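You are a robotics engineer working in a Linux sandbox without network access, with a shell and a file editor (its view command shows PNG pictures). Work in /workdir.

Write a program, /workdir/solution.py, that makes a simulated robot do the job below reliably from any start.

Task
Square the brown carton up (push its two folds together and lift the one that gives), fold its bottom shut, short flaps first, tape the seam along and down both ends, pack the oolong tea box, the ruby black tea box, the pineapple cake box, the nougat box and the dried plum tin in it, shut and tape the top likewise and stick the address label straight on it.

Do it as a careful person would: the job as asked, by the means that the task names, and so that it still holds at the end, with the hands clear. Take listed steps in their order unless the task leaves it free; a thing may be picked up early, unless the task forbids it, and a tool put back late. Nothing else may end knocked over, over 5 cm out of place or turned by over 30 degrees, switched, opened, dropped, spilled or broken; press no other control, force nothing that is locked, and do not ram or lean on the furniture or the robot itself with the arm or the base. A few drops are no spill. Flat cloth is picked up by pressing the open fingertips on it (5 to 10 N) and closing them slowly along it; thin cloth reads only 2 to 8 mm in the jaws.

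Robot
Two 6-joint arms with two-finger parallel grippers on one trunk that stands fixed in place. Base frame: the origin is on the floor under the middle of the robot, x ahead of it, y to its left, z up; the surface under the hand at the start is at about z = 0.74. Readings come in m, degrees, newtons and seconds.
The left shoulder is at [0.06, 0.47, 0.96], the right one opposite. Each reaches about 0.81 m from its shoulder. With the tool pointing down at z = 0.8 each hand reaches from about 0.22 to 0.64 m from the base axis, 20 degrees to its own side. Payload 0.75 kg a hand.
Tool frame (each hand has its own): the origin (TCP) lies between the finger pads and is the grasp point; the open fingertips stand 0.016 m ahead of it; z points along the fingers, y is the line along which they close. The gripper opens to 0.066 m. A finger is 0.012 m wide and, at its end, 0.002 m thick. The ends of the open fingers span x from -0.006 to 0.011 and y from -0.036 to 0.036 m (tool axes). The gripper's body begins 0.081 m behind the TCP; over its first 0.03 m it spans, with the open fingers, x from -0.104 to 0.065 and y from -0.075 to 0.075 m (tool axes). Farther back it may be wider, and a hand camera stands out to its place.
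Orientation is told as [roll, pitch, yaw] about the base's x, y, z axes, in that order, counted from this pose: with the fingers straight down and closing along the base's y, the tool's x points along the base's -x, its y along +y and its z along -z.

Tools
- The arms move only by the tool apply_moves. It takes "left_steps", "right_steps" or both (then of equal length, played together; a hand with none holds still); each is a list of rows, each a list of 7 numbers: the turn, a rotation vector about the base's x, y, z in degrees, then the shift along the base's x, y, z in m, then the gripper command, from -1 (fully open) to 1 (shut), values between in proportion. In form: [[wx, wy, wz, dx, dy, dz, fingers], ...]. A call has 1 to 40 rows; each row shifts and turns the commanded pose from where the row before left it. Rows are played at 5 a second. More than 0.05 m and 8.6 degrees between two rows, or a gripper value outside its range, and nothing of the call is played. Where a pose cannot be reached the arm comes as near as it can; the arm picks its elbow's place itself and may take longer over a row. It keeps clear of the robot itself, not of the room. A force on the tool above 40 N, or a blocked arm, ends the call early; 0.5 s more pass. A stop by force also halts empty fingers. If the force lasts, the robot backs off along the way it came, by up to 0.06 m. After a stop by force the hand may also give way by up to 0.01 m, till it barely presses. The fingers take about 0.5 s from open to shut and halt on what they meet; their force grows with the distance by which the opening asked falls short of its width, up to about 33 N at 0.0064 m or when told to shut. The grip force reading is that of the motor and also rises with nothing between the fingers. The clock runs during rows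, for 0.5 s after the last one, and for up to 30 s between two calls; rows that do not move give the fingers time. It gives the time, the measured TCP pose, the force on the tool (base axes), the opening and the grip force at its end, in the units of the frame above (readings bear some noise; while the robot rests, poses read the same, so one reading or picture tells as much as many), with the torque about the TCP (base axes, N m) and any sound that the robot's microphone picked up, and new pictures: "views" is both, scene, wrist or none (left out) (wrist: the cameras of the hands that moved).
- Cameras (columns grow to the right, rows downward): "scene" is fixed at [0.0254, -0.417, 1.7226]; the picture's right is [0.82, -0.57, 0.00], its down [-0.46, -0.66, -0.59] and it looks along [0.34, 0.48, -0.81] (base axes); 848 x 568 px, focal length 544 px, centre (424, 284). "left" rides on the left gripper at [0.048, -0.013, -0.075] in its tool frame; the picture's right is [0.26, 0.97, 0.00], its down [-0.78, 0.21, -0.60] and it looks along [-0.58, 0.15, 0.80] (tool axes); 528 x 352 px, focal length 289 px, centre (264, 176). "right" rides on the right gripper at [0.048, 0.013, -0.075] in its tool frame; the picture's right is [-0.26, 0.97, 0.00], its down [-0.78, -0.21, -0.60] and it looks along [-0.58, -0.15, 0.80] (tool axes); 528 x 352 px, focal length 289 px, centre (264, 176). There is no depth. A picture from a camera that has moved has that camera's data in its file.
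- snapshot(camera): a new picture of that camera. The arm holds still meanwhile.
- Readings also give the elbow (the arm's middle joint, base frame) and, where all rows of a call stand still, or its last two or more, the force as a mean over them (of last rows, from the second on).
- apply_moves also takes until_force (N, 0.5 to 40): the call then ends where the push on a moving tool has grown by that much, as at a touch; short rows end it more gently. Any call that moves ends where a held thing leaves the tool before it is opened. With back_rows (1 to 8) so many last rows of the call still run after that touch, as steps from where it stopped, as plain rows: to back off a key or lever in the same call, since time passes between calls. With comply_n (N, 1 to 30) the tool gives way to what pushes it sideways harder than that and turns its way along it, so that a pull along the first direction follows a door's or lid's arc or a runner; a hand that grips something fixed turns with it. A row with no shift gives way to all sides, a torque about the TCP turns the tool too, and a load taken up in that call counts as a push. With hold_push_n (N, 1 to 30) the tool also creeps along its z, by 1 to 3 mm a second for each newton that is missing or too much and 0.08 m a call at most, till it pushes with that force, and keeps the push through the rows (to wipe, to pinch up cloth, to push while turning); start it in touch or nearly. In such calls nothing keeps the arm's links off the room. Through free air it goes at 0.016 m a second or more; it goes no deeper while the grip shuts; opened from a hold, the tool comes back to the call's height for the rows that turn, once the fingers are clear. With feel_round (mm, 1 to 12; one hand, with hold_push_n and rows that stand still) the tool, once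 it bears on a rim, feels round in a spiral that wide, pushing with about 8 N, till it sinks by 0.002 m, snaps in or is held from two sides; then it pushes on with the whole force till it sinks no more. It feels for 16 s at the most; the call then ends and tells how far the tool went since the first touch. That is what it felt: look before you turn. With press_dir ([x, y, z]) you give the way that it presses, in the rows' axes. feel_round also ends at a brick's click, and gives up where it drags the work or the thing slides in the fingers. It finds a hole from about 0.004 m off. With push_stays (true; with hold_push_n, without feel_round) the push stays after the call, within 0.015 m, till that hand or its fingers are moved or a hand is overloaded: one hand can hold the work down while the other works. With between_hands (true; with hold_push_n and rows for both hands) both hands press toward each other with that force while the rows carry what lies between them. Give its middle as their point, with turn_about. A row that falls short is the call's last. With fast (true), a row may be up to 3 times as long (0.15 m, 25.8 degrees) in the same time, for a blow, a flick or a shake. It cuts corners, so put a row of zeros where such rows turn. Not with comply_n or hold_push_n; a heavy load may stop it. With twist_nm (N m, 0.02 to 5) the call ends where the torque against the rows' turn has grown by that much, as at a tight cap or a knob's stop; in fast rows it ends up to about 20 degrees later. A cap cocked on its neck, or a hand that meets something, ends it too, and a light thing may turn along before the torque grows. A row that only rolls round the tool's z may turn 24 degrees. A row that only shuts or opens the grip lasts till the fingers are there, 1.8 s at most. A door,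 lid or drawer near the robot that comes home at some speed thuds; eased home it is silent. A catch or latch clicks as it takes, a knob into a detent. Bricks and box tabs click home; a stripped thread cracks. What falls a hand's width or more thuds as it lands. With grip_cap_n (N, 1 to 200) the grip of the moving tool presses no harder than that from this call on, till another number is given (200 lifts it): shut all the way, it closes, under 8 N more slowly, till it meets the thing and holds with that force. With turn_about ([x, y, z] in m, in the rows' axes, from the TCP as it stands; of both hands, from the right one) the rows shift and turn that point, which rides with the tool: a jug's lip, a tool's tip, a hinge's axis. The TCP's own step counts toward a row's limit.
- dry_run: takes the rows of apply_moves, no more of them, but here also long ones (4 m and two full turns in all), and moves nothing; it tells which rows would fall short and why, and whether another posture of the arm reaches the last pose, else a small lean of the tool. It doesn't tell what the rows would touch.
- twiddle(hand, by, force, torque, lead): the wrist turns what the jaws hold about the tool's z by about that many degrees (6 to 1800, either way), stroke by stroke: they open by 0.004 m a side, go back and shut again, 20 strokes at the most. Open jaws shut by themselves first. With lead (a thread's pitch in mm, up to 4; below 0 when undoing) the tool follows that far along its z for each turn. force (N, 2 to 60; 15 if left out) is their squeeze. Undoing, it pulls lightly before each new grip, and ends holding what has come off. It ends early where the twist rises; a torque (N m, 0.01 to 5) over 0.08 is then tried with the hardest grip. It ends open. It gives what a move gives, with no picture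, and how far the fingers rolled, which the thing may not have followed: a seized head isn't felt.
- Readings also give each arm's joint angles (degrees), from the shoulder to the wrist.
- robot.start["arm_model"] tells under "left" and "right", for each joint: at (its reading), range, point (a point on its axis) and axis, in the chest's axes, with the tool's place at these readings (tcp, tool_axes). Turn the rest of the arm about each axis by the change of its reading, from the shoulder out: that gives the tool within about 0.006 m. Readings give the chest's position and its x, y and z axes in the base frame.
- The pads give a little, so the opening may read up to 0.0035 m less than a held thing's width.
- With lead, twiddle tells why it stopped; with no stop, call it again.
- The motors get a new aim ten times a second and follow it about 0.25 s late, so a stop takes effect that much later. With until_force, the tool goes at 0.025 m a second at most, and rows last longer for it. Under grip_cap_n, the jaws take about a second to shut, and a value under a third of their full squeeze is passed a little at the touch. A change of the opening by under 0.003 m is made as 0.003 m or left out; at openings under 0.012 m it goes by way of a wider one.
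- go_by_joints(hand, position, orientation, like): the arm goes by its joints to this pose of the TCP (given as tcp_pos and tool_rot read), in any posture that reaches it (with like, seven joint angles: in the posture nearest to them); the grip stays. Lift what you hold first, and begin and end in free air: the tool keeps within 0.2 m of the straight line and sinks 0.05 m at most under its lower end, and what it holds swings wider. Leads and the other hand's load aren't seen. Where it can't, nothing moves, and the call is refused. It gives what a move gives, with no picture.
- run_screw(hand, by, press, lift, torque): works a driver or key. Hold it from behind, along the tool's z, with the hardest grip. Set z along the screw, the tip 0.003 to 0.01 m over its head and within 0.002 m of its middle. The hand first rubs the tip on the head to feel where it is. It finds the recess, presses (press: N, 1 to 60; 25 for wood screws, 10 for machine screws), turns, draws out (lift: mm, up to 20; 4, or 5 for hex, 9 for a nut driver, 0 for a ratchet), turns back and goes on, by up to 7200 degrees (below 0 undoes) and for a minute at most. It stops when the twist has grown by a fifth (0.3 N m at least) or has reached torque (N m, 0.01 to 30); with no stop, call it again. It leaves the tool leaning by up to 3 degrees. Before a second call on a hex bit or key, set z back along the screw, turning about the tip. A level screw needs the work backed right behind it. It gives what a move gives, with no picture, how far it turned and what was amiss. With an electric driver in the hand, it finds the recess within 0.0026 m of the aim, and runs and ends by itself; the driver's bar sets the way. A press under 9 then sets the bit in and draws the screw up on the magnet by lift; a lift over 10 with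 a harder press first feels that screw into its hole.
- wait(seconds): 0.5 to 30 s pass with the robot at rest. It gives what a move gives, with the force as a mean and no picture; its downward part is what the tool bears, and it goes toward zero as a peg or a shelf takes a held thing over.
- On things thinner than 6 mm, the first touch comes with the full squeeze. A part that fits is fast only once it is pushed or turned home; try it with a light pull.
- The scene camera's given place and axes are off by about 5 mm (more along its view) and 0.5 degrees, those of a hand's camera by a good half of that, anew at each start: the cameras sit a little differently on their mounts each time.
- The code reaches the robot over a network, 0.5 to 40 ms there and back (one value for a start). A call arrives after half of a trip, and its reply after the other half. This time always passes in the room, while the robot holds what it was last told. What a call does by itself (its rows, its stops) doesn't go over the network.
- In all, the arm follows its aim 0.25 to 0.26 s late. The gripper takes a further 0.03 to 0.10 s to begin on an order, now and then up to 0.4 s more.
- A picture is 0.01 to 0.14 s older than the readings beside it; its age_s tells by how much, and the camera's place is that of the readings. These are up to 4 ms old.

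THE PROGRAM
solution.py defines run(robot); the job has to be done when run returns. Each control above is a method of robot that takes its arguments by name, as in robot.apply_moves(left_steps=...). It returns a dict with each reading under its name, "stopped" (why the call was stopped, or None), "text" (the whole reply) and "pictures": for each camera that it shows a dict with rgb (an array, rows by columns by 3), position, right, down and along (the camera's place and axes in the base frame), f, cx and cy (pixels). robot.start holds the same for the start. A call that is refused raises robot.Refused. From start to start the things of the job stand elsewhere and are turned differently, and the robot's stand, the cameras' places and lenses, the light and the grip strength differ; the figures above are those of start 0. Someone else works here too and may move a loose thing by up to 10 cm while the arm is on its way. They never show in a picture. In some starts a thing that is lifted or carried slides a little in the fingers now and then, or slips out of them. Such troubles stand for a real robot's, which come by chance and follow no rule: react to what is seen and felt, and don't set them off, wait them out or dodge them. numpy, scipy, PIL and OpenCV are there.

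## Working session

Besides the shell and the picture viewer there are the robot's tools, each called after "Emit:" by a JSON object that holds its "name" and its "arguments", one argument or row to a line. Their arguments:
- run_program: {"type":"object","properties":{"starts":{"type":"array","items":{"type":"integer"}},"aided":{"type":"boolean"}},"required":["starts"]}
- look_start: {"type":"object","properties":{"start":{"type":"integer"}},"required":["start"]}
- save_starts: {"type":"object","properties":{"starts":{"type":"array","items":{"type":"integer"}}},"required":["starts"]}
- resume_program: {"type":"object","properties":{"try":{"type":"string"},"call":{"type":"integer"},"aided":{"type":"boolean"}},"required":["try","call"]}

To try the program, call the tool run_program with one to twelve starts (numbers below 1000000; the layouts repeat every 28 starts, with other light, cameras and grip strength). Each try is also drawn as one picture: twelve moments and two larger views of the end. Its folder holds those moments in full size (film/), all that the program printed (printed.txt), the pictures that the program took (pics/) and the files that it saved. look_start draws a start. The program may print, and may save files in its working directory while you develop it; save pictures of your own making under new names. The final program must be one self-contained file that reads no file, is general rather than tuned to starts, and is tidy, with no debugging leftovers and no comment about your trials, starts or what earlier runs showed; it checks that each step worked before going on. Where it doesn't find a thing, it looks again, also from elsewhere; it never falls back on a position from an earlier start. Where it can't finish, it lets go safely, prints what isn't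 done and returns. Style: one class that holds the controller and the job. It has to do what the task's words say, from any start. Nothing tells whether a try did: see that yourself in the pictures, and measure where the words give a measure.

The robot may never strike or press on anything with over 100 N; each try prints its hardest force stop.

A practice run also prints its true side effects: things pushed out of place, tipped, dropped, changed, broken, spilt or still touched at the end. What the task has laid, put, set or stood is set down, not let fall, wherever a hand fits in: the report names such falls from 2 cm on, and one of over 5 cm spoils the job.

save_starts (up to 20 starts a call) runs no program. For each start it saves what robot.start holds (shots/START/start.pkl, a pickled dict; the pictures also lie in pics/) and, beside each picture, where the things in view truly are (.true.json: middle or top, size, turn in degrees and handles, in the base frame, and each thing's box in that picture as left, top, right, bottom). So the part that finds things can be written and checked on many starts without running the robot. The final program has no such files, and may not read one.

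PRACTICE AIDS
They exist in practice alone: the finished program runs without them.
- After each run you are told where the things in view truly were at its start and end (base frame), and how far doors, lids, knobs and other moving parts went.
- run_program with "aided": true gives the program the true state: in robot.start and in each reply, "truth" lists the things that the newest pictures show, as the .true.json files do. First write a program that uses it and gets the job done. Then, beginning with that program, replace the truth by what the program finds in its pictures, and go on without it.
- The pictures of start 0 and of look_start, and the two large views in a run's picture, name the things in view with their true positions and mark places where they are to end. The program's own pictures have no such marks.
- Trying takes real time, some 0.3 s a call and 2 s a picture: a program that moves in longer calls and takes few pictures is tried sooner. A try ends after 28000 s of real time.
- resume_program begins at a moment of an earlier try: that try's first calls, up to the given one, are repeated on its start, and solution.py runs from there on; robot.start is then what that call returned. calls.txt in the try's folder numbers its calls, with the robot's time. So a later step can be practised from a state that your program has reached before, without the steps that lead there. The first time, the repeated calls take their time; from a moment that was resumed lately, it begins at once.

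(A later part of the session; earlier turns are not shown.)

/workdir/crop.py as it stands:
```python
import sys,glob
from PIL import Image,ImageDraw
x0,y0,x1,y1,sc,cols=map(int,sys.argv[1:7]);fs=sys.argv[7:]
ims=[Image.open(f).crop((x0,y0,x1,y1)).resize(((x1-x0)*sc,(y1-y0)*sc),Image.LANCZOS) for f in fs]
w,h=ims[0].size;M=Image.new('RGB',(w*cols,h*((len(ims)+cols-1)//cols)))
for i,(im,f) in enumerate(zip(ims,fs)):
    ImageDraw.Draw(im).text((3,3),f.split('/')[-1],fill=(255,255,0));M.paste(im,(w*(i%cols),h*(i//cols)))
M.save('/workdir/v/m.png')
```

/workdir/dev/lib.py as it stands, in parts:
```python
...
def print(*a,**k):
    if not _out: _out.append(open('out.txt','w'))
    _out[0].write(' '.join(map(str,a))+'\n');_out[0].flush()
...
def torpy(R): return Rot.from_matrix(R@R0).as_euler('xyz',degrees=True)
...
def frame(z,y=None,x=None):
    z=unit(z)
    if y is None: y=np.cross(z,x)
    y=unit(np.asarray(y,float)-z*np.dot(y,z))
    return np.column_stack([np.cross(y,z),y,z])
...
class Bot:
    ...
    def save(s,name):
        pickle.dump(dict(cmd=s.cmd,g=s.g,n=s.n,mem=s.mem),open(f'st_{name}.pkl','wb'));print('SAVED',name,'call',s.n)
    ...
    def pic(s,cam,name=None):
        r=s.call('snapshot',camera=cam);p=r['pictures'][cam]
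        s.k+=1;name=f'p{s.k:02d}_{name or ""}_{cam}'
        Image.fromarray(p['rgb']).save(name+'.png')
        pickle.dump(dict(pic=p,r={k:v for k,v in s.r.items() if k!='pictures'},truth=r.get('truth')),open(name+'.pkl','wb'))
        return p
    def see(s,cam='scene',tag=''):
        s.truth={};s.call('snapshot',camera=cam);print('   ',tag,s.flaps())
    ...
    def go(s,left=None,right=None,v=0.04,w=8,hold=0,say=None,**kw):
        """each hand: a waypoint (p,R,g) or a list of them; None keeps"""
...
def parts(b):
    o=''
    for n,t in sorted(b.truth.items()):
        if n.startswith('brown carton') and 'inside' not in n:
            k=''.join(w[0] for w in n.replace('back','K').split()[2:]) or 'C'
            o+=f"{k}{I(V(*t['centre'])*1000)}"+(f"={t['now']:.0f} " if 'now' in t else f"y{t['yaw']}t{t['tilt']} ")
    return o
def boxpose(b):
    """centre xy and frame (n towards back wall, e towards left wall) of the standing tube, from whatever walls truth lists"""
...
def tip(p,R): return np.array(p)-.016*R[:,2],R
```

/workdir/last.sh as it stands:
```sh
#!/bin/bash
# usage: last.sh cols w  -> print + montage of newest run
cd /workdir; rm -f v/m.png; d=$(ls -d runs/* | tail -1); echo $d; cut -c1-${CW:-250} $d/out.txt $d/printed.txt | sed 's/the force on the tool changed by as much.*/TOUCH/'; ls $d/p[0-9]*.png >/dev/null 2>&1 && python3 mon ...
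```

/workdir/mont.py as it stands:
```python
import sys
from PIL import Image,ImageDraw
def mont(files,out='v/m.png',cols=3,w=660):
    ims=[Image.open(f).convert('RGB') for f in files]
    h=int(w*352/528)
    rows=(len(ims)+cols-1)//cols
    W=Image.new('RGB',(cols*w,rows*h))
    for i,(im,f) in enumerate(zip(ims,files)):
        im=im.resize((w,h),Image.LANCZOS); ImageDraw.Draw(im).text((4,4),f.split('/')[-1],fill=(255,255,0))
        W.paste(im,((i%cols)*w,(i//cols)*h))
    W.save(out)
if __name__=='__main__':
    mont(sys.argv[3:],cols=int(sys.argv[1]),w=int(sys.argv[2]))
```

```bash
cd /workdir; CW=300 ./last.sh 3 640;python3 crop.py 300 100 560 360 2 3 $(ls -d runs/*|tail -1)/p[0-9]*.png
```

```text
runs/028_start0
     Kbf=0.4 Kw=88.5 fbf=1.2 lbf=-9.5 ltf=-1.1 lw=91.5 rbf=-7.9  C[0.338, 0.024, 0.866] y-74.0 t90
[0.4115 0.047  0.    ] [0.9613 0.2756 0.    ] [-0.2756  0.9613  0.    ]
[98] 138s pre l:(386,199,985) e(1,3,5) r(1,0,1) F(2,0,2) w0 r:(470,-96,989) e(2,-3,9) r(0,0,-1) F(1,0,2) w0  
[99] 141s 90 l:(408,123,924) e(3,-1,9) r(0,-1,1) F(2,-3,7) w0 r:(446,-23,923) e(-1,-1,8) r(0,0,-1) F(4,4,5) w0  
     Kbf=0.4 Kw=89.9 fbf=1.2 lbf=96.4 ltf=-1.1 lw=90.1 rbf=94.9 rw=90.1  C[0.342, 0.016, 0.866] y-74.0 t90
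[101] 142s z0.885 l:(405,127,907) e(2,-2,7) r(0,-1,0) F(2,-2,7) w0 r:(446,-26,908) e(-2,1,8) r(0,0,0) F(1,2,6) w0  
     Kbf=0.4 Kw=90.1 fbf=1.2 lbf=125.9 ltf=-1.1 lw=89.9 rbf=113.3 rw=89.9  C[0.342, 0.016, 0.866] y-74.0 t90
[103] 144s z0.872 l:(406,126,898) e(3,-3,11) r(-1,-1,1) F(2,-3,9) w0 r:(447,-26,899) e(-1,1,12) r(0,-1,0) F(1,3,5) w0  
     Kbf=0.4 Kw=90.1 fbf=1.2 lbf=134.8 ltf=-1.1 lw=89.9 rbf=123.1 rw=89.9  C[0.343, 0.016, 0.866] y-74.0 t90
[106] 145s z0.86 l:(408,123,896) e(5,-6,20) r(-2,-2,1) F(3,-5,18) w0 r:(447,-26,888) e(-1,1,13) r(0,-1,0) F(2,2,5) w0  
     Kbf=0.4 Kw=90.1 lbf=133.4 ltf=-1.1 lw=89.9 rbf=132.3 rtf=-0.3 rw=89.9  C[0.343, 0.016, 0.866] y-74.0 t90
    free Kbf=0.4 Kw=91.1 fbf=1.2 lbf=77.5 ltf=-1.1 lw=88.9 rbf=72.0 rw=88.9  C[0.335, 0.026, 0.866] y-74.0 t90
[110] 149s again l:(406,127,890) e(3,-3,10) r(0,-1,0) F(2,-3,10) w0 r:(449,-27,893) e(1,1,13) r(1,-1,-1) F(0,3,6) w0  
     Kbf=0.4 Kw=91.0 lbf=134.8 ltf=-1.1 lw=89.0 rbf=134.6 rtf=-0.3 rw=89.0  C[0.337, 0.025, 0.866] y-74.0 t90
    free Kbf=0.4 Kw=91.2 fbf=1.2 lbf=81.7 ltf=-1.1 lw=88.8 rbf=81.5 rw=88.8  C[0.331, 0.032, 0.866] y-74.0 t90
  !! IK right [ 0.4495 -0.031   1.015 ] [20.  0. 16.] [ 42.  51.  20.  18. 100.  31.] 0.604
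[115] 162s None l:(403,134,1016) e(0,1,-19) r(2,2,0) F(0,1,-3) w0 r:(449,-32,1022) e(0,0,0) r(0,0,0) F(-3,-2,0) w0  right hand out of reach, approached as far as the arm can: row 4 (row 4: the arm is stretched; short by 0.019 m and 0.0 degrees)
Kbf=0.4 Kw=91.2 fbf=1.2 lbf=80.8 ltf=-1.1 lw=88.8 rbf=81.1 rw=88.8  C[0.331, 0.032, 0.866] y-74.0 t90
C(331,32,866)y-74.0t90 Kbf(479,71,955)=0 Kw(480,71,866)=91 fbf(332,32,955)=1 lbf(384,123,919)=81 ltf(375,160,782)=-1 lw(375,159,866)=89 rbf(426,-19,919)=81 rw(436,-56,866)=89 
SAVED short call 118
```

View /workdir/v/m.png

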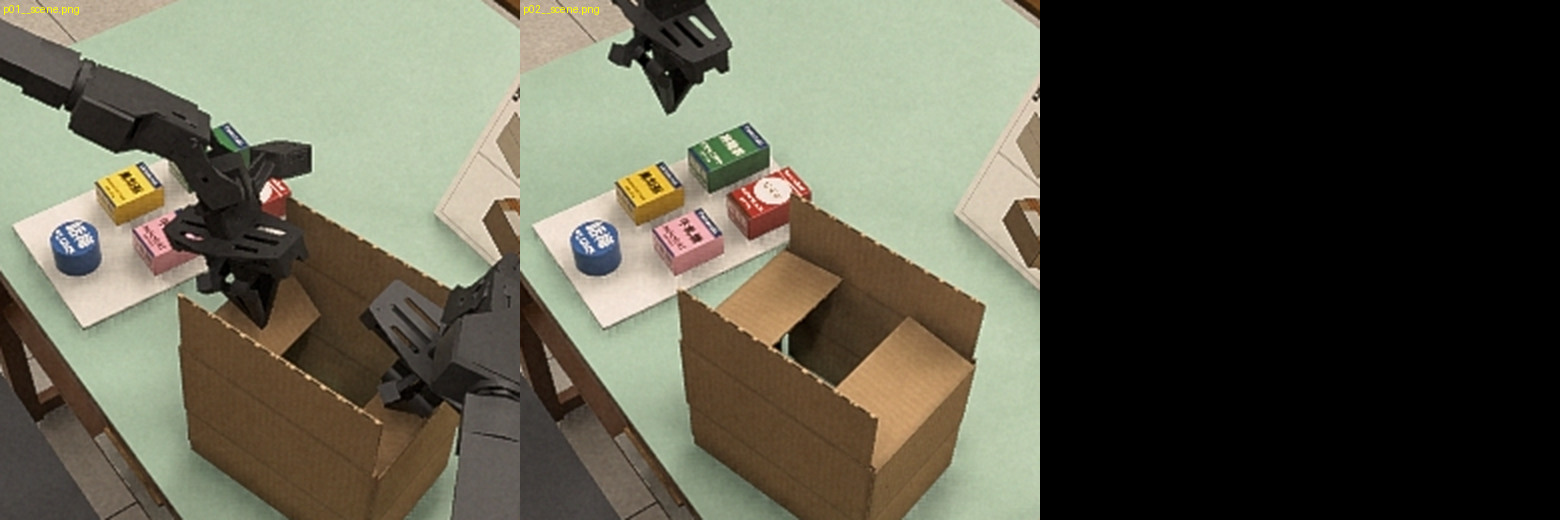

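```bash
cd /workdir; ls; cat dev/lib.py; cat solution.py; cat last.sh crop.py
```

```text
crop.py
dev
last.sh
mont.py
pics
runs
shots
show.sh
solution.py
start0
v
import numpy as np, time, os, pickle, json
from scipy.spatial.transform import Rotation as Rot
from PIL import Image
np.set_printoptions(precision=4,suppress=True,linewidth=200)
_out=[]
def print(*a,**k):
    if not _out: _out.append(open('out.txt','w'))
    _out[0].write(' '.join(map(str,a))+'\n');_out[0].flush()
R0=np.diag([-1.,1,-1])
HANDS=('left','right')
SH={'left':np.array([0.06,0.47,0.96]),'right':np.array([0.06,-0.47,0.96])}
LO=np.array([-175,-104,2,-175,-105,-175.]);HI=np.array([175,70,178,175,126,175.])
def V(*a): return np.array(a,float)
def unit(v): v=np.asarray(v,float); return v/np.linalg.norm(v)
def rot(axis,deg): return Rot.from_rotvec(unit(axis)*deg,degrees=True).as_matrix()
def Rx(a): return rot([1,0,0],a)
def Ry(a): return rot([0,1,0],a)
def Rz(a): return rot([0,0,1],a)
def rpy(a): return Rot.from_euler('xyz',a,degrees=True).as_matrix()@R0
def torpy(R): return Rot.from_matrix(R@R0).as_euler('xyz',degrees=True)
def rv(R): return Rot.from_matrix(R).as_rotvec(degrees=True)
def vr(w): return Rot.from_rotvec(w,degrees=True).as_matrix()
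def frame(z,y=None,x=None):
    z=unit(z)
    if y is None: y=np.cross(z,x)
    y=unit(np.asarray(y,float)-z*np.dot(y,z))
    return np.column_stack([np.cross(y,z),y,z])
UP=np.hypot(.06,.3);A0=np.degrees(np.arctan2(.06,.3))
def fk(h,q):
    R=Rz(q[0]);e=SH[h]+R@Ry(q[1])@V(.06,0,.3);R=R@Ry(q[1]+q[2]);w=e+R@V(0,0,.3)
    R=R@Rz(q[3])@Ry(q[4])@Rz(q[5])
    return w+R[:,2]*.1998,R,e,w
def ik(h,p,R,near=None):
    """returns q, margin (deg; negative = infeasible), stretch"""
    w=p-.1998*R[:,2]-SH[h];r=np.hypot(w[0],w[1]);d=np.linalg.norm(w)
    q1=np.degrees(np.arctan2(w[1],w[0]))
    dd=min(d,UP+.3-1e-6)
    b=np.degrees(np.arccos(np.clip((dd*dd-UP*UP-.09)/(2*UP*.3),-1,1)))
    a=np.degrees(np.arctan2(r,w[2])-np.arctan2(.3*np.sin(np.radians(b)),UP+.3*np.cos(np.radians(b))))
    q2=a-A0;q3=b+A0
    M=(Rz(q1)@Ry(q2+q3)).T@R
    q5=np.degrees(np.arccos(np.clip(M[2,2],-1,1)));q4=np.degrees(np.arctan2(M[1,2],M[0,2]));q6=np.degrees(np.arctan2(M[2,1],-M[2,0]))
    wrap=lambda x:(x+180)%360-180
    c=[V(q1,q2,q3,q4,q5,q6),V(q1,q2,q3,wrap(q4+180),-q5,wrap(q6+180))]
    q=c[0] if near is None else min(c,key=lambda x:np.abs(x-near).sum())
    return q,min((q-LO).min(),(HI-q).min()),d
def joints(r,h):
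    q=np.array(r[h+'_joint angles'])[[0,1,3,4,5,6]]
    return q*V(-1,1,1,-1,1,-1) if h=='left' else q
def I(a): return '('+','.join(str(int(round(x))) for x in a)+')'
def gw(w): return float(np.clip(1-2*w/0.066,-1,1))
class Bot:
    def __init__(s,robot,state=None):
        s.robot=robot;s.r=robot.start;s.n=0;s.mem={}
        s.cmd={h:[s.pos(h),s.ori(h)] for h in HANDS};s.g={h:-1. for h in HANDS}
        if state:
            d=pickle.load(open(state,'rb'));s.cmd=d['cmd'];s.g=d['g'];s.n=d['n'];s.mem=d['mem']
        for h in HANDS:
            if np.linalg.norm(s.cmd[h][0]-s.pos(h))>0.03 and np.linalg.norm(s.r[h+'_force'])<12: s.cmd[h]=[s.pos(h),s.ori(h)];print('resync',h)
        s.log=open('log.txt','w');s.k=0;s.truth={};s.hist=[]
        s.note(s.r)
    def note(s,r):
        for t in r.get('truth') or []: s.truth[t['name']]=t
    def save(s,name):
        pickle.dump(dict(cmd=s.cmd,g=s.g,n=s.n,mem=s.mem),open(f'st_{name}.pkl','wb'));print('SAVED',name,'call',s.n)
    def pos(s,h): return np.array(s.r[h+'_tcp_pos'])
    def ori(s,h): return rpy(s.r[h+'_tool_rot'])
    def call(s,name,**kw):
        r=getattr(s.robot,name)(**kw);s.n+=1
        s.log.write(f'--- {s.n} {name} { {k:v for k,v in kw.items() if "steps" not in k} }\n{r["text"]}\n');s.log.flush()
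        if 'time_s' in r: s.r=r
        s.note(r)
        return r
    def pic(s,cam,name=None):
        r=s.call('snapshot',camera=cam);p=r['pictures'][cam]
        s.k+=1;name=f'p{s.k:02d}_{name or ""}_{cam}'
        Image.fromarray(p['rgb']).save(name+'.png')
        pickle.dump(dict(pic=p,r={k:v for k,v in s.r.items() if k!='pictures'},truth=r.get('truth')),open(name+'.pkl','wb'))
        return p
    def see(s,cam='scene',tag=''):
        s.truth={};s.call('snapshot',camera=cam);print('   ',tag,s.flaps())
    def flaps(s,r=None):
        o=''
        for n,t in sorted(s.truth.items()):
            if 'now' in t: o+=f"{''.join(w[0] for w in n.split()[2:]) if 'back' not in n else 'K'+''.join(w[0] for w in n.split()[3:])}={t['now']:.1f} "
        t=s.truth.get('brown carton')
        if t: o+=f" C{t['centre']} y{t['yaw']} t{t['tilt']}"
        return o
    def go(s,left=None,right=None,v=0.04,w=8,hold=0,say=None,**kw):
        """each hand: a waypoint (p,R,g) or a list of them; None keeps"""
        P={h:(x if isinstance(x,list) else [x]) for h,x in (('left',left),('right',right)) if x is not None}
        m=max(len(x) for x in P.values())
        cur={h:[s.cmd[h][0],s.cmd[h][1],s.g[h]] for h in P};start=dict(cur);rows={h:[] for h in P};poses={h:[] for h in P}
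        for i in range(m):
            seg={};n=1
            for h in P:
                t=tuple(P[h][min(i,len(P[h])-1)])+(None,)*3
                p=cur[h][0] if t[0] is None else np.array(t[0],float);R=cur[h][1] if t[1] is None else t[1];g=cur[h][2] if t[2] is None else t[2]
                seg[h]=(p-cur[h][0],rv(R@cur[h][1].T),g,p,R)
                n=max(n,int(np.ceil(max(np.linalg.norm(seg[h][0])/v,np.linalg.norm(seg[h][1])/w)-1e-6)))
            for h in P:
                d,ww,g,p,R=seg[h]
                for k in range(1,n+1):
                    rows[h].append([*map(float,ww/n),*map(float,d/n),float(g)]);poses[h].append([cur[h][0]+d*k/n,vr(ww*k/n)@cur[h][1],g])
                cur[h]=[p,R,g]
        for h in P:
            rows[h]+=[[0,0,0,0,0,0,float(cur[h][2])]]*hold;poses[h]+=[cur[h]]*hold
            q=joints(s.r,h)
            for p,R,g in poses[h]:
                q2,mg,d=ik(h,p,R,q)
                if mg<0 or d>0.6 or np.abs(q2-q).max()>60: print('  !! IK',h,p,torpy(R).round(),q2.round(),round(d,3));break
                q=q2
        N=len(rows[next(iter(P))])
        for a in range(0,N,40):
            r=s.call('apply_moves',**{h+'_steps':rows[h][a:a+40] for h in P},**kw)
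            for h in P:
                p,R,g=poses[h][min(a+40,N)-1];s.cmd[h]=[p,R];s.g[h]=g
            for h in P:
                if f'{h} hand out of reach' in r['text']: s.cmd[h]=[s.pos(h),s.ori(h)]
            if r['stopped']:
                import re
                k=a+int(re.search(r'row (\d+)',r['stopped']).group(1))-1 if 'row' in r['stopped'] else a
                for h in P:
                    pts=[start[h]]+poses[h];best=None
                    for j in range(max(a,k-3),min(k+1,len(pts)-1)):
                        d=pts[j+1][0]-pts[j][0];t=np.clip(np.dot(s.pos(h)-pts[j][0],d)/max(d@d,1e-12),0,1)
                        c=pts[j][0]+t*d;e=np.linalg.norm(c-s.pos(h))
                        if best is None or e<best[0]: best=(e,c,vr(rv(pts[j+1][1]@pts[j][1].T)*t)@pts[j][1])
                    s.cmd[h]=[best[1],best[2]] if 'lies on the row' in r['text'] else [s.pos(h),s.ori(h)]
                break
        o=f'[{s.n}] {r["time_s"]:.0f}s {say} '
        for h in P: o+=f"{h[0]}:{I(s.pos(h)*1000)} e{I((s.pos(h)-s.cmd[h][0])*1000)} r{I(rv(s.ori(h)@s.cmd[h][1].T))} F{I(r[h+'_force'])} w{r[h+'_gripper_width']*1000:.0f} "
        ex=[l for l in r['text'].split('\n') if not l.startswith(('time_s','left_','right_','chest','left joints','right joints'))]
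        s.hist.append(dict(n=s.n,cmd={h:list(s.cmd[h]) for h in HANDS},r={k:v for k,v in r.items() if k not in('pictures','truth','text')}));pickle.dump(s.hist,open('hist.pkl','wb'))
        ex=[l for l in ex if not l.startswith('stops so far')]
        if say is not None or ex: print(o,' | '.join(ex).replace('the force on the tool changed by as much as was asked; the commanded pose now lies on the row\'s line, as far along as the tool got','TOUCH'))
        return r
    def th(s,n):
        t=s.truth.get(n);return t and {k:v for k,v in t.items() if k in('centre','yaw','tilt','size','handles','top','now','foot_top_z')}
    def rel(s,h,d,g=None,**kw): return s.go(**{h:(s.cmd[h][0]+np.array(d),None,g)},**kw)
    def grip(s,h,g,hold=2,**kw): return s.go(**{h:(None,None,g)},hold=hold,**kw)

def look(eye,at,h,up=(0,0,1),flip=False):
    """tool pose so that the hand camera sits at eye and looks at 'at' (picture's up along -up unless flip)"""
    sg=1 if h=='left' else -1
    C=np.column_stack([unit([.26*sg,.97,0]),unit([-.78,.21*sg,-.6]),unit([-.58,.15*sg,.8])]);u,_,vt=np.linalg.svd(C);C=u@vt
    z=unit(np.array(at)-eye);d=np.array(up,float)*(-1 if flip else 1);d=unit(d-z*(d@z))
    R=np.column_stack([np.cross(d,z),d,z])@C.T
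    return np.array(eye)-R@V(.048,-.013*sg,-.075),R
Z=V(0,0,1)
GUN='red tape gun'
def gunframe(s,phi):
    s=unit(s);c,n=np.cos(np.radians(phi)),np.sin(np.radians(phi))
    return np.column_stack([-c*s-n*Z,-n*s+c*Z,np.cross(Z,s)])
def guntool(P,G,beta=30,hd=(-.2345,.0325,0)):
    b=np.radians(beta)
    return np.array(P)+G@np.array(hd),frame(G@V(np.cos(b),0,-np.sin(b)),y=G[:,1])
def gunin(b,h='right'):
    """gun centre and handle in the tool frame"""
    t=b.truth.get(GUN)
    if not t: return 'gun not seen'
    R=b.ori(h);p=b.pos(h);c=R.T@(V(*t['centre'])-p);hd=R.T@(V(*t['handles'][0])-p);d=c-hd
    return f"gun h{I(hd*1000)} c{I(c*1000)} beta={np.degrees(np.arctan2(-d[0],d[2])):.1f} pitch={np.degrees(np.arcsin(d[1]/np.linalg.norm(d)))-11:.1f} tilt {t['tilt']} yaw {t['yaw']}"
from scipy.optimize import least_squares
GC=V(-.1415,.0505,0);GH=V(-.2346,.0323,0)
def gunpose(b,h='right'):
    t=b.truth[GUN];c=V(*t['centre']);hd=V(*t['handles'][0]);Rt=b.ori(h)
    G0=b.mem.get('G_in');G0=Rt@G0 if G0 is not None else np.column_stack([Rt[:,2],Rt[:,1],-Rt[:,0]])
    def f(w):
        G=vr(w)@G0;e=(np.degrees(np.arctan2(G[1,0],G[0,0]))-t['yaw']+180)%360-180
        return np.r_[(G@(GC-GH)-(c-hd))/.0005,(np.degrees(np.arccos(np.clip(G[2,2],-1,1)))-t['tilt'])/.4,e*np.hypot(G[0,0],G[1,0])/.4*(abs(G[2,0])<.9),w/8]
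    G=vr(least_squares(f,np.zeros(3)).x)@G0;P=(c-G@GC+hd-G@GH)/2
    b.mem['G_in']=Rt.T@G;b.mem['P_in']=Rt.T@(P-b.pos(h))
    return P,G
def gunsay(b,s=(0,-1,0)):
    if GUN not in b.truth: return 'no gun'
    P,G=gunpose(b);s=unit(s);Gi=b.mem['G_in']
    return f"   GUN P{I(P*1000)} phi={np.degrees(np.arctan2(-G[2,0],-G[:,0]@s)):.1f} bank={np.degrees(np.arcsin(G[2,2])):.1f} skew={np.degrees(np.arcsin(G[:,2]@s)):.1f} | beta={np.degrees(np.arctan2(-Gi[0,0],Gi[2,0])):.1f} pitch={np.degrees(np.arcsin(Gi[1,0])):.1f} Pin{I(b.mem['P_in']*1000)}"
def gunat(b,P,G):
    R=G@b.mem['G_in'].T
    return np.array(P)-R@b.mem['P_in'],R
def part(b,n): return b.truth.get('brown carton '+n)
def parts(b):
    o=''
    for n,t in sorted(b.truth.items()):
        if n.startswith('brown carton') and 'inside' not in n:
            k=''.join(w[0] for w in n.replace('back','K').split()[2:]) or 'C'
            o+=f"{k}{I(V(*t['centre'])*1000)}"+(f"={t['now']:.0f} " if 'now' in t else f"y{t['yaw']}t{t['tilt']} ")
    return o
def boxpose(b):
    """centre xy and frame (n towards back wall, e towards left wall) of the standing tube, from whatever walls truth lists"""
    t=b.truth['brown carton'];a=np.radians(t['yaw']+90);n=V(np.cos(a),np.sin(a),0);e=np.cross(Z,n)
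    f=V(*t['centre']);k=part(b,'back wall')
    c=(f+V(*k['centre']))/2 if k else f+.0768*n
    l,r=part(b,'left wall'),part(b,'right wall')
    if l and r: e=unit((V(*l['centre'])-V(*r['centre']))*V(1,1,0));n=np.cross(e,Z)
    c[2]=0
    return c,n,e
def tip(p,R): return np.array(p)-.016*R[:,2],R
import sys; sys.path.insert(0,'/workdir/dev')
from lib import *
def run(robot):
    b=Bot(robot,'/workdir/runs/024_start0/st_free.pkl');b.see()
    c,n,e=boxpose(b);print(c,n,e)
    a=np.radians(20)
    RL=frame(-Z*np.cos(a)-e*np.sin(a),x=-n);RR=frame(-Z*np.cos(a)+e*np.sin(a),x=-n)
    def both(*pts,**kw):
        b.go(left=[tip(c+n*.015+e*(.11-d)+Z*z,RL)+(1,) for d,z in pts],right=[tip(c+n*.015-e*(.11-d)+Z*z,RR)+(1,) for d,z in pts],**kw)
    both((-.045,1.03),(-.035,.965),say='pre')
    both((.03,.965),(.04,.94),(.04,.90),v=.01,say='90');b.see()
    for z in (.885,.872,.86):
        both((.034,z),v=.005,hold=1,say=f'z{z}');b.see()
        if z==.872:b.pic('scene')
    both((.03,.94),v=.02);b.see(tag='free')
    both((.034,.865),v=.01,say='again');b.call('wait',seconds=10);b.see()
    both((.03,.94),v=.02);b.see(tag='free')
    both((.03,1.02),v=.02)
    b.go(left=([.40,.30,1.05],R0,1),right=([.38,-.30,1.05],R0,1));b.call('wait',seconds=10)
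    b.pic('scene');print(b.flaps());print(parts(b));b.save('short')
#!/bin/bash
# usage: last.sh cols w  -> print + montage of newest run
cd /workdir; rm -f v/m.png; d=$(ls -d runs/* | tail -1); echo $d; cut -c1-${CW:-250} $d/out.txt $d/printed.txt | sed 's/the force on the tool changed by as much.*/TOUCH/'; ls $d/p[0-9]*.png >/dev/null 2>&1 && python3 mont.py ${1:-3} ${2:-500} $d/p[0-9]*.png
import sys,glob
from PIL import Image,ImageDraw
x0,y0,x1,y1,sc,cols=map(int,sys.argv[1:7]);fs=sys.argv[7:]
ims=[Image.open(f).crop((x0,y0,x1,y1)).resize(((x1-x0)*sc,(y1-y0)*sc),Image.LANCZOS) for f in fs]
w,h=ims[0].size;M=Image.new('RGB',(w*cols,h*((len(ims)+cols-1)//cols)))
for i,(im,f) in enumerate(zip(ims,fs)):
    ImageDraw.Draw(im).text((3,3),f.split('/')[-1],fill=(255,255,0));M.paste(im,(w*(i%cols),h*(i//cols)))
M.save('/workdir/v/m.png')
```

View /workdir/start0/pics/000_scene.png

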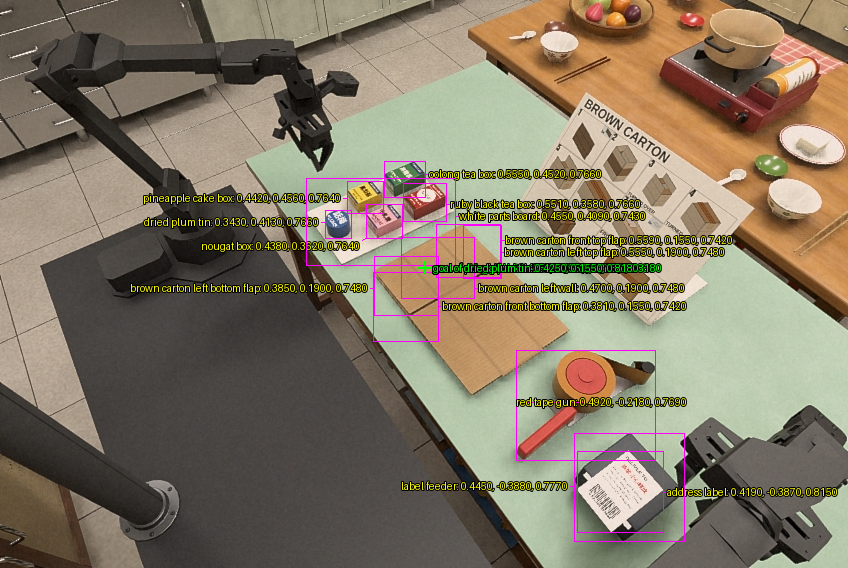

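```bash
cd /workdir; cat > solution.py <<'E'
import sys; sys.path.insert(0,'/workdir/dev')
from lib import *
def run(robot):
    b=Bot(robot,'/workdir/runs/028_start0/st_short.pkl');b.see()
    c,n,e=boxpose(b);print(c,n,e)
    a=np.radians(40)
    RL=frame(-Z*np.cos(a)-e*np.sin(a),x=-e);RR=frame(-Z*np.cos(a)+e*np.sin(a),x=e)
    print(torpy(RL),torpy(RR))
    def both(*pts,**kw):
        b.go(left=[tip(c+n*d+Z*z,RL)+(1,) for d,z in pts],right=[tip(c-n*d+Z*z,RR)+(1,) for d,z in pts],**kw)
    def arc(t,r=.055,off=.008):
        t=np.radians(t);return .0768-r*np.sin(t)+off*np.cos(t),.916+r*np.cos(t)+off*np.sin(t)
    both((.115,1.04),(.11,.97),say='pre');b.pic('scene')
    for t in (0,15,30,45,60,75,90):
        both(arc(t),v=.006,hold=1,say=f't{t}');b.see()
        if t in(30,60,90):b.pic('scene')
    print(parts(b));b.save('long')
E
```

```text
(no output)
```

Emit:
{"name": "resume_program", "arguments": {
  "try": "028",
  "call": 118,
  "aided": true
}}

```text
refused: try: one of 017_start0, 018_start0, 019_start0, 020_start0, 021_start0, 022_start0, 023_start0, 024_start0, 025_start0, 026_start0, 027_start0, 028_start0
```

```bash
cd /workdir; ./last.sh 2 700
```

```text
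runs/028_start0
     Kbf=0.4 Kw=88.5 fbf=1.2 lbf=-9.5 ltf=-1.1 lw=91.5 rbf=-7.9  C[0.338, 0.024, 0.866] y-74.0 t90
[0.4115 0.047  0.    ] [0.9613 0.2756 0.    ] [-0.2756  0.9613  0.    ]
[98] 138s pre l:(386,199,985) e(1,3,5) r(1,0,1) F(2,0,2) w0 r:(470,-96,989) e(2,-3,9) r(0,0,-1) F(1,0,2) w0  
[99] 141s 90 l:(408,123,924) e(3,-1,9) r(0,-1,1) F(2,-3,7) w0 r:(446,-23,923) e(-1,-1,8) r(0,0,-1) F(4,4,5) w0  
     Kbf=0.4 Kw=89.9 fbf=1.2 lbf=96.4 ltf=-1.1 lw=90.1 rbf=94.9 rw=90.1  C[0.342, 0.016, 0.866] y-74.0 t90
[101] 142s z0.885 l:(405,127,907) e(2,-2,7) r(0,-1,0) F(2,-2,7) w0 r:(446,-26,908) e(-2,1,8) r(0,0,0) F(1,2,6) w0  
     Kbf=0.4 Kw=90.1 fbf=1.2 lbf=125.9 ltf=-1.1 lw=89.9 rbf=113.3 rw=89.9  C[0.342, 0.016, 0.866] y-74.0 t90
[103] 144s z0.872 l:(406,126,898) e(3,-3,11) r(-1,-1,1) F(2,-3,9) w0 r:(447,-26,899) e(-1,1,12) r(0,-1,0) F(1,3,5) w0  
     Kbf=0.4 Kw=90.1 fbf=1.2 lbf=134.8 ltf=-1.1 lw=89.9 rbf=123.1 rw=89.9  C[0.343, 0.016, 0.866] y-74.0 t90
[106] 145s z0.86 l:(408,123,896) e(5,-6,20) r(-2,-2,1) F(3,-5,18) w0 r:(447,-26,888) e(-1,1,13) r(0,-1,0) F(2,2,5) w0  
     Kbf=0.4 Kw=90.1 lbf=133.4 ltf=-1.1 lw=89.9 rbf=132.3 rtf=-0.3 rw=89.9  C[0.343, 0.016, 0.866] y-74.0 t90
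    free Kbf=0.4 Kw=91.1 fbf=1.2 lbf=77.5 ltf=-1.1 lw=88.9 rbf=72.0 rw=88.9  C[0.335, 0.026, 0.866] y-74.0 t90
[110] 149s again l:(406,127,890) e(3,-3,10) r(0,-1,0) F(2,-3,10) w0 r:(449,-27,893) e(1,1,13) r(1,-1,-1) F(0,3,6) w0  
     Kbf=0.4 Kw=91.0 lbf=134.8 ltf=-1.1 lw=89.0 rbf=134.6 rtf=-0.3 rw=89.0  C[0.337, 0.025, 0.866] y-74.0 t90
    free Kbf=0.4 Kw=91.2 fbf=1.2 lbf=81.7 ltf=-1.1 lw=88.8 rbf=81.5 rw=88.8  C[0.331, 0.032, 0.866] y-74.0 t90
  !! IK right [ 0.4495 -0.031   1.015 ] [20.  0. 16.] [ 42.  51.  20.  18. 100.  31.] 0.604
[115] 162s None l:(403,134,1016) e(0,1,-19) r(2,2,0) F(0,1,-3) w0 r:(449,-32,1022) e(0,0,0) r(0,0,0) F(-3,-2,0) w0  right hand out of reach, approached as far as the arm can: row 4 (row 4: the arm is stretched; short by 0.019 m and 0.0 degrees)
Kbf=0.4 Kw=91.2 fbf=1.2 lbf=80.8 ltf=-1.1 lw=88.8 rbf=81.1 rw=88.8  C[0.331, 0.032, 0.866] y-74.0 t90
C(331,32,866)y-74.0t90 Kbf(479,71,955)=0 Kw(480,71,866)=91 fbf(332,32,955)=1 lbf(384,123,919)=81 ltf(375,160,782)=-1 lw(375,159,866)=89 rbf(426,-19,919)=81 rw(436,-56,866)=89 
SAVED short call 118
```

View /workdir/v/m.png

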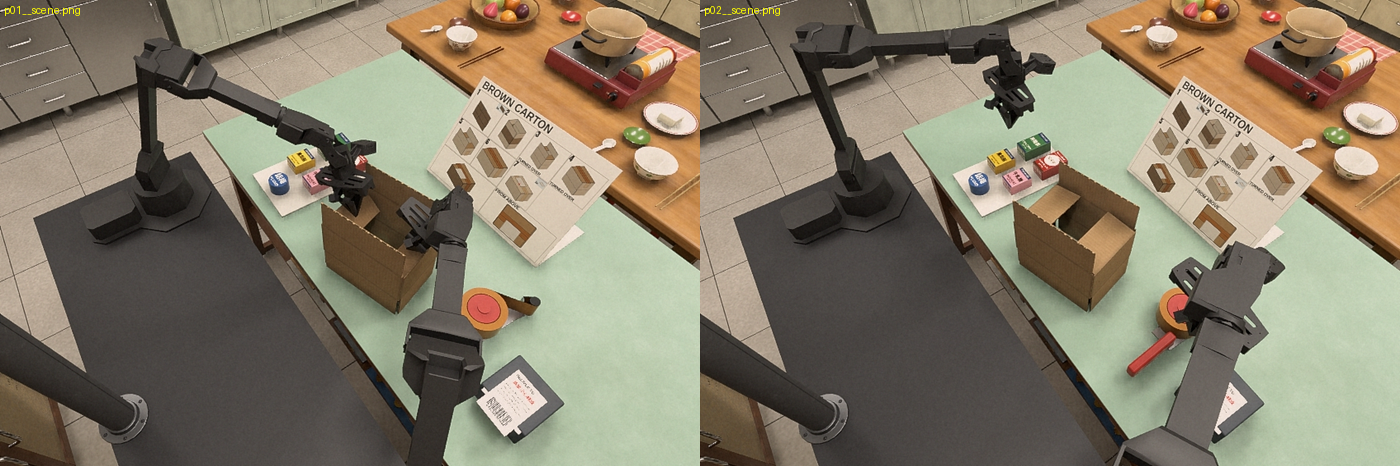

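Emit:
{"name": "resume_program", "arguments": {
  "try": "028_start0",
  "call": 118,
  "aided": true
}}

```text
start 0: the program ran to its end; ended at 189 s after 20 calls; force stops 0; side effects: parcel back bottom is still touched; parcel front bottom is still touched; picture: runs/029_start0/film.png
truly, at the start (base frame, m): brown carton middle [0.47, 0.155, 0.742], turned -90.0 degrees; oolong tea box middle [0.555, 0.452, 0.766], turned -92.0 degrees; brown carton inside top [0.425, 0.155, 0.818], turned -90.0 degrees; ruby black tea box middle [0.551, 0.358, 0.766], turned -92.0 degrees; pineapple cake box middle [0.442, 0.456, 0.764], turned -92.0 degrees; nougat box middle [0.438, 0.362, 0.764], turned -92.0 degrees; dried plum tin middle [0.343, 0.413, 0.766], turned -92.0 degrees; address label middle [0.419, -0.387, 0.815], turned -91.0 degrees; label feeder middle [0.445, -0.388, 0.777], turned -91.0 degrees; white parts board middle [0.455, 0.409, 0.743], turned -92.0 degrees; brown carton left bottom flap middle [0.385, 0.19, 0.748], turned to 0.0 degrees (shut 90.0, open 0.0); brown carton front bottom flap middle [0.381, 0.155, 0.742], turned to 0.0 degrees (shut 90.0, open 0.0); brown carton left wall middle [0.47, 0.19, 0.748], turned to 2.0 degrees (shut 90.0, open 0.0); red tape gun middle [0.492, -0.218, 0.769], turned 3.0 degrees; brown carton left top flap middle [0.555, 0.19, 0.748], turned to 0.0 degrees (shut 90.0, open 0.0); brown carton front top flap middle [0.559, 0.155, 0.742], turned to 0.0 degrees (shut 90.0, open 0.0)
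truly, at the end (base frame, m): brown carton middle [0.321, 0.015, 0.864], turned -63.0 degrees; oolong tea box middle [0.555, 0.452, 0.766], turned -92.0 degrees; brown carton inside top [0.389, 0.05, 0.91], turned -63.0 degrees; ruby black tea box middle [0.551, 0.358, 0.766], turned -92.0 degrees; pineapple cake box middle [0.442, 0.456, 0.764], turned -92.0 degrees; nougat box middle [0.438, 0.362, 0.764], turned -92.0 degrees; dried plum tin middle [0.343, 0.413, 0.766], turned -92.0 degrees; address label middle [0.419, -0.387, 0.815], turned -91.0 degrees; brown carton back bottom flap middle [0.433, 0.067, 0.941], turned to 50.3 degrees (shut 90.0, open 0.0); brown carton front bottom flap middle [0.354, 0.032, 0.923], turned to 79.4 degrees (shut 90.0, open 0.0); brown carton right bottom flap middle [0.424, -0.017, 0.913], turned to 88.7 degrees (shut 90.0, open 0.0); brown carton left bottom flap middle [0.355, 0.113, 0.913], turned to 89.3 degrees (shut 90.0, open 0.0); brown carton back wall middle [0.46, 0.081, 0.866], turned to 91.7 degrees (shut 90.0, open 0.0); brown carton right wall middle [0.441, -0.052, 0.865], turned to 88.3 degrees (shut 90.0, open 0.0); brown carton left wall middle [0.34, 0.148, 0.865], turned to 88.3 degrees (shut 90.0, open 0.0); brown carton front top flap middle [0.33, 0.02, 0.777], turned to 13.8 degrees (shut 90.0, open 0.0)
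truly, parts that move: brown carton left bottom flap turns from 90 (shut) to 0 (open) degrees: 0 at the start, -9.5 to 135.1 on the way, 89.3 at the end; brown carton front bottom flap turns from 90 (shut) to 0 (open) degrees: 0 at the start, 0 to 79.4 on the way, 79.4 at the end; brown carton left wall turns from 90 (shut) to 0 (open) degrees: 2 at the start, 2 to 91.5 on the way, 88.3 at the end; brown carton left top flap turns from 90 (shut) to 0 (open) degrees: 0 at the start, -1.1 to 0 on the way, -1.1 at the end; brown carton front top flap turns from 90 (shut) to 0 (open) degrees: 0 at the start, -0.4 to 13.8 on the way, 13.8 at the end; brown carton back bottom flap turns from 90 (shut) to 0 (open) degrees: 0.4 at the start, 0.4 to 50.3 on the way, 50.3 at the end; brown carton right bottom flap turns from 90 (shut) to 0 (open) degrees: -7.9 at the start, -7.9 to 134.9 on the way, 88.7 at the end; brown carton back wall turns from 90 (shut) to 0 (open) degrees: 88.5 at the start, 88.5 to 91.8 on the way, 91.7 at the end
```

```bash
cd /workdir; ./last.sh 2 700
```

```text
runs/029_start0
     Kbf=0.4 Kw=91.2 fbf=1.2 lbf=80.8 ltf=-1.1 lw=88.8 rw=88.8  C[0.331, 0.032, 0.866] y-74.0 t90
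[0.4055 0.0515 0.    ] [ 0.962   0.2729 -0.    ] [-0.2729  0.962   0.    ]
[  0.      40.     105.8397] [ -0.      40.     -74.1603]
[120] 178s pre l:(511,94,983) e(3,3,0) r(1,1,0) F(2,0,2) w0 r:(305,11,987) e(3,0,5) r(-2,-1,0) F(1,0,2) w0  
[122] 180s t0 l:(491,90,962) e(7,6,-22) r(2,2,0) F(9,-2,0) w0 r:(321,17,983) e(-5,-1,-1) r(-2,0,0) F(-6,-6,0) w0  
     Kbf=6.2 Ktf=-0.5 Kw=91.8 fbf=6.2 ftf=1.0 lbf=80.9 lw=88.2 rbf=81.1 rw=88.2  C[0.329, 0.03, 0.866] y-72.0 t90
[124] 182s t15 l:(482,90,961) e(12,10,-22) r(3,1,0) F(11,1,0) w0 r:(334,22,983) e(-7,-1,-1) r(-2,0,0) F(-9,-10,1) w0  
     Kbf=12.6 Ktf=-0.4 Kw=90.8 fbf=14.2 ftf=0.9 lbf=81.3 lw=89.2 rbf=81.1 rw=89.2  C[0.33, 0.028, 0.866] y-70.0 t90
[126] 183s t30 l:(474,92,961) e(18,15,-19) r(3,1,1) F(13,4,1) w0 r:(346,25,982) e(-8,-2,2) r(-2,0,0) F(-12,-13,2) w0  
     Kbf=18.4 Ktf=0.0 Kw=90.2 fbf=20.0 ftf=0.5 lbf=81.9 lw=89.8 rbf=81.3 rw=89.8  C[0.334, 0.023, 0.866] y-66.0 t90
[129] 185s t45 l:(472,97,960) e(27,24,-13) r(3,0,2) F(17,8,4) w0 r:(354,29,981) e(-12,-1,8) r(-2,1,0) F(-14,-16,8) w0  
     Kbf=21.4 Ktf=0.4 Kw=90.1 fbf=22.6 ftf=-0.1 lbf=82.5 lw=89.8 rbf=82.1 rw=89.8  C[0.339, 0.024, 0.866] y-63.0 t90
[131] 186s t60 l:(468,100,959) e(33,29,-3) r(2,-1,3) F(20,8,7) w0 r:(361,34,979) e(-15,2,16) r(-1,0,1) F(-15,-17,13) w0  
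     Kbf=26.1 Ktf=0.8 Kw=90.1 fbf=26.6 ftf=-0.4 lbf=83.4 lw=89.9 rbf=83.3 rw=89.9  C[0.342, 0.025, 0.866] y-61.0 t90
[134] 187s t75 l:(446,80,956) e(18,11,6) r(0,-1,2) F(12,2,10) w0 r:(371,37,951) e(-13,2,1) r(-2,0,1) F(-9,-6,4) w0  
     Kbf=32.1 Ktf=-2.8 Kw=91.6 fbf=67.6 ftf=13.7 lbf=88.9 lw=88.4 rbf=87.7 rw=88.4  C[0.321, 0.015, 0.864] y-63.0 t89
[136] 189s t90 l:(440,75,949) e(16,8,13) r(0,-1,1) F(8,2,11) w0 r:(376,39,939) e(-11,3,3) r(-1,0,0) F(-8,-5,3) w0  
     Kbf=50.3 Kw=91.7 fbf=79.4 ftf=13.8 lbf=89.3 lw=88.3 rbf=88.7 rw=88.3  C[0.321, 0.015, 0.864] y-63.0 t89
C(321,15,864)y-63.0t89 Kbf(433,67,941)=50 Kw(460,81,866)=92 fbf(354,32,923)=79 ftf(330,20,777)=14 lbf(355,113,913)=89 lw(340,148,865)=88 rbf(424,-17,913)=89 rw(441,-52,865)=88 
SAVED long call 138
```

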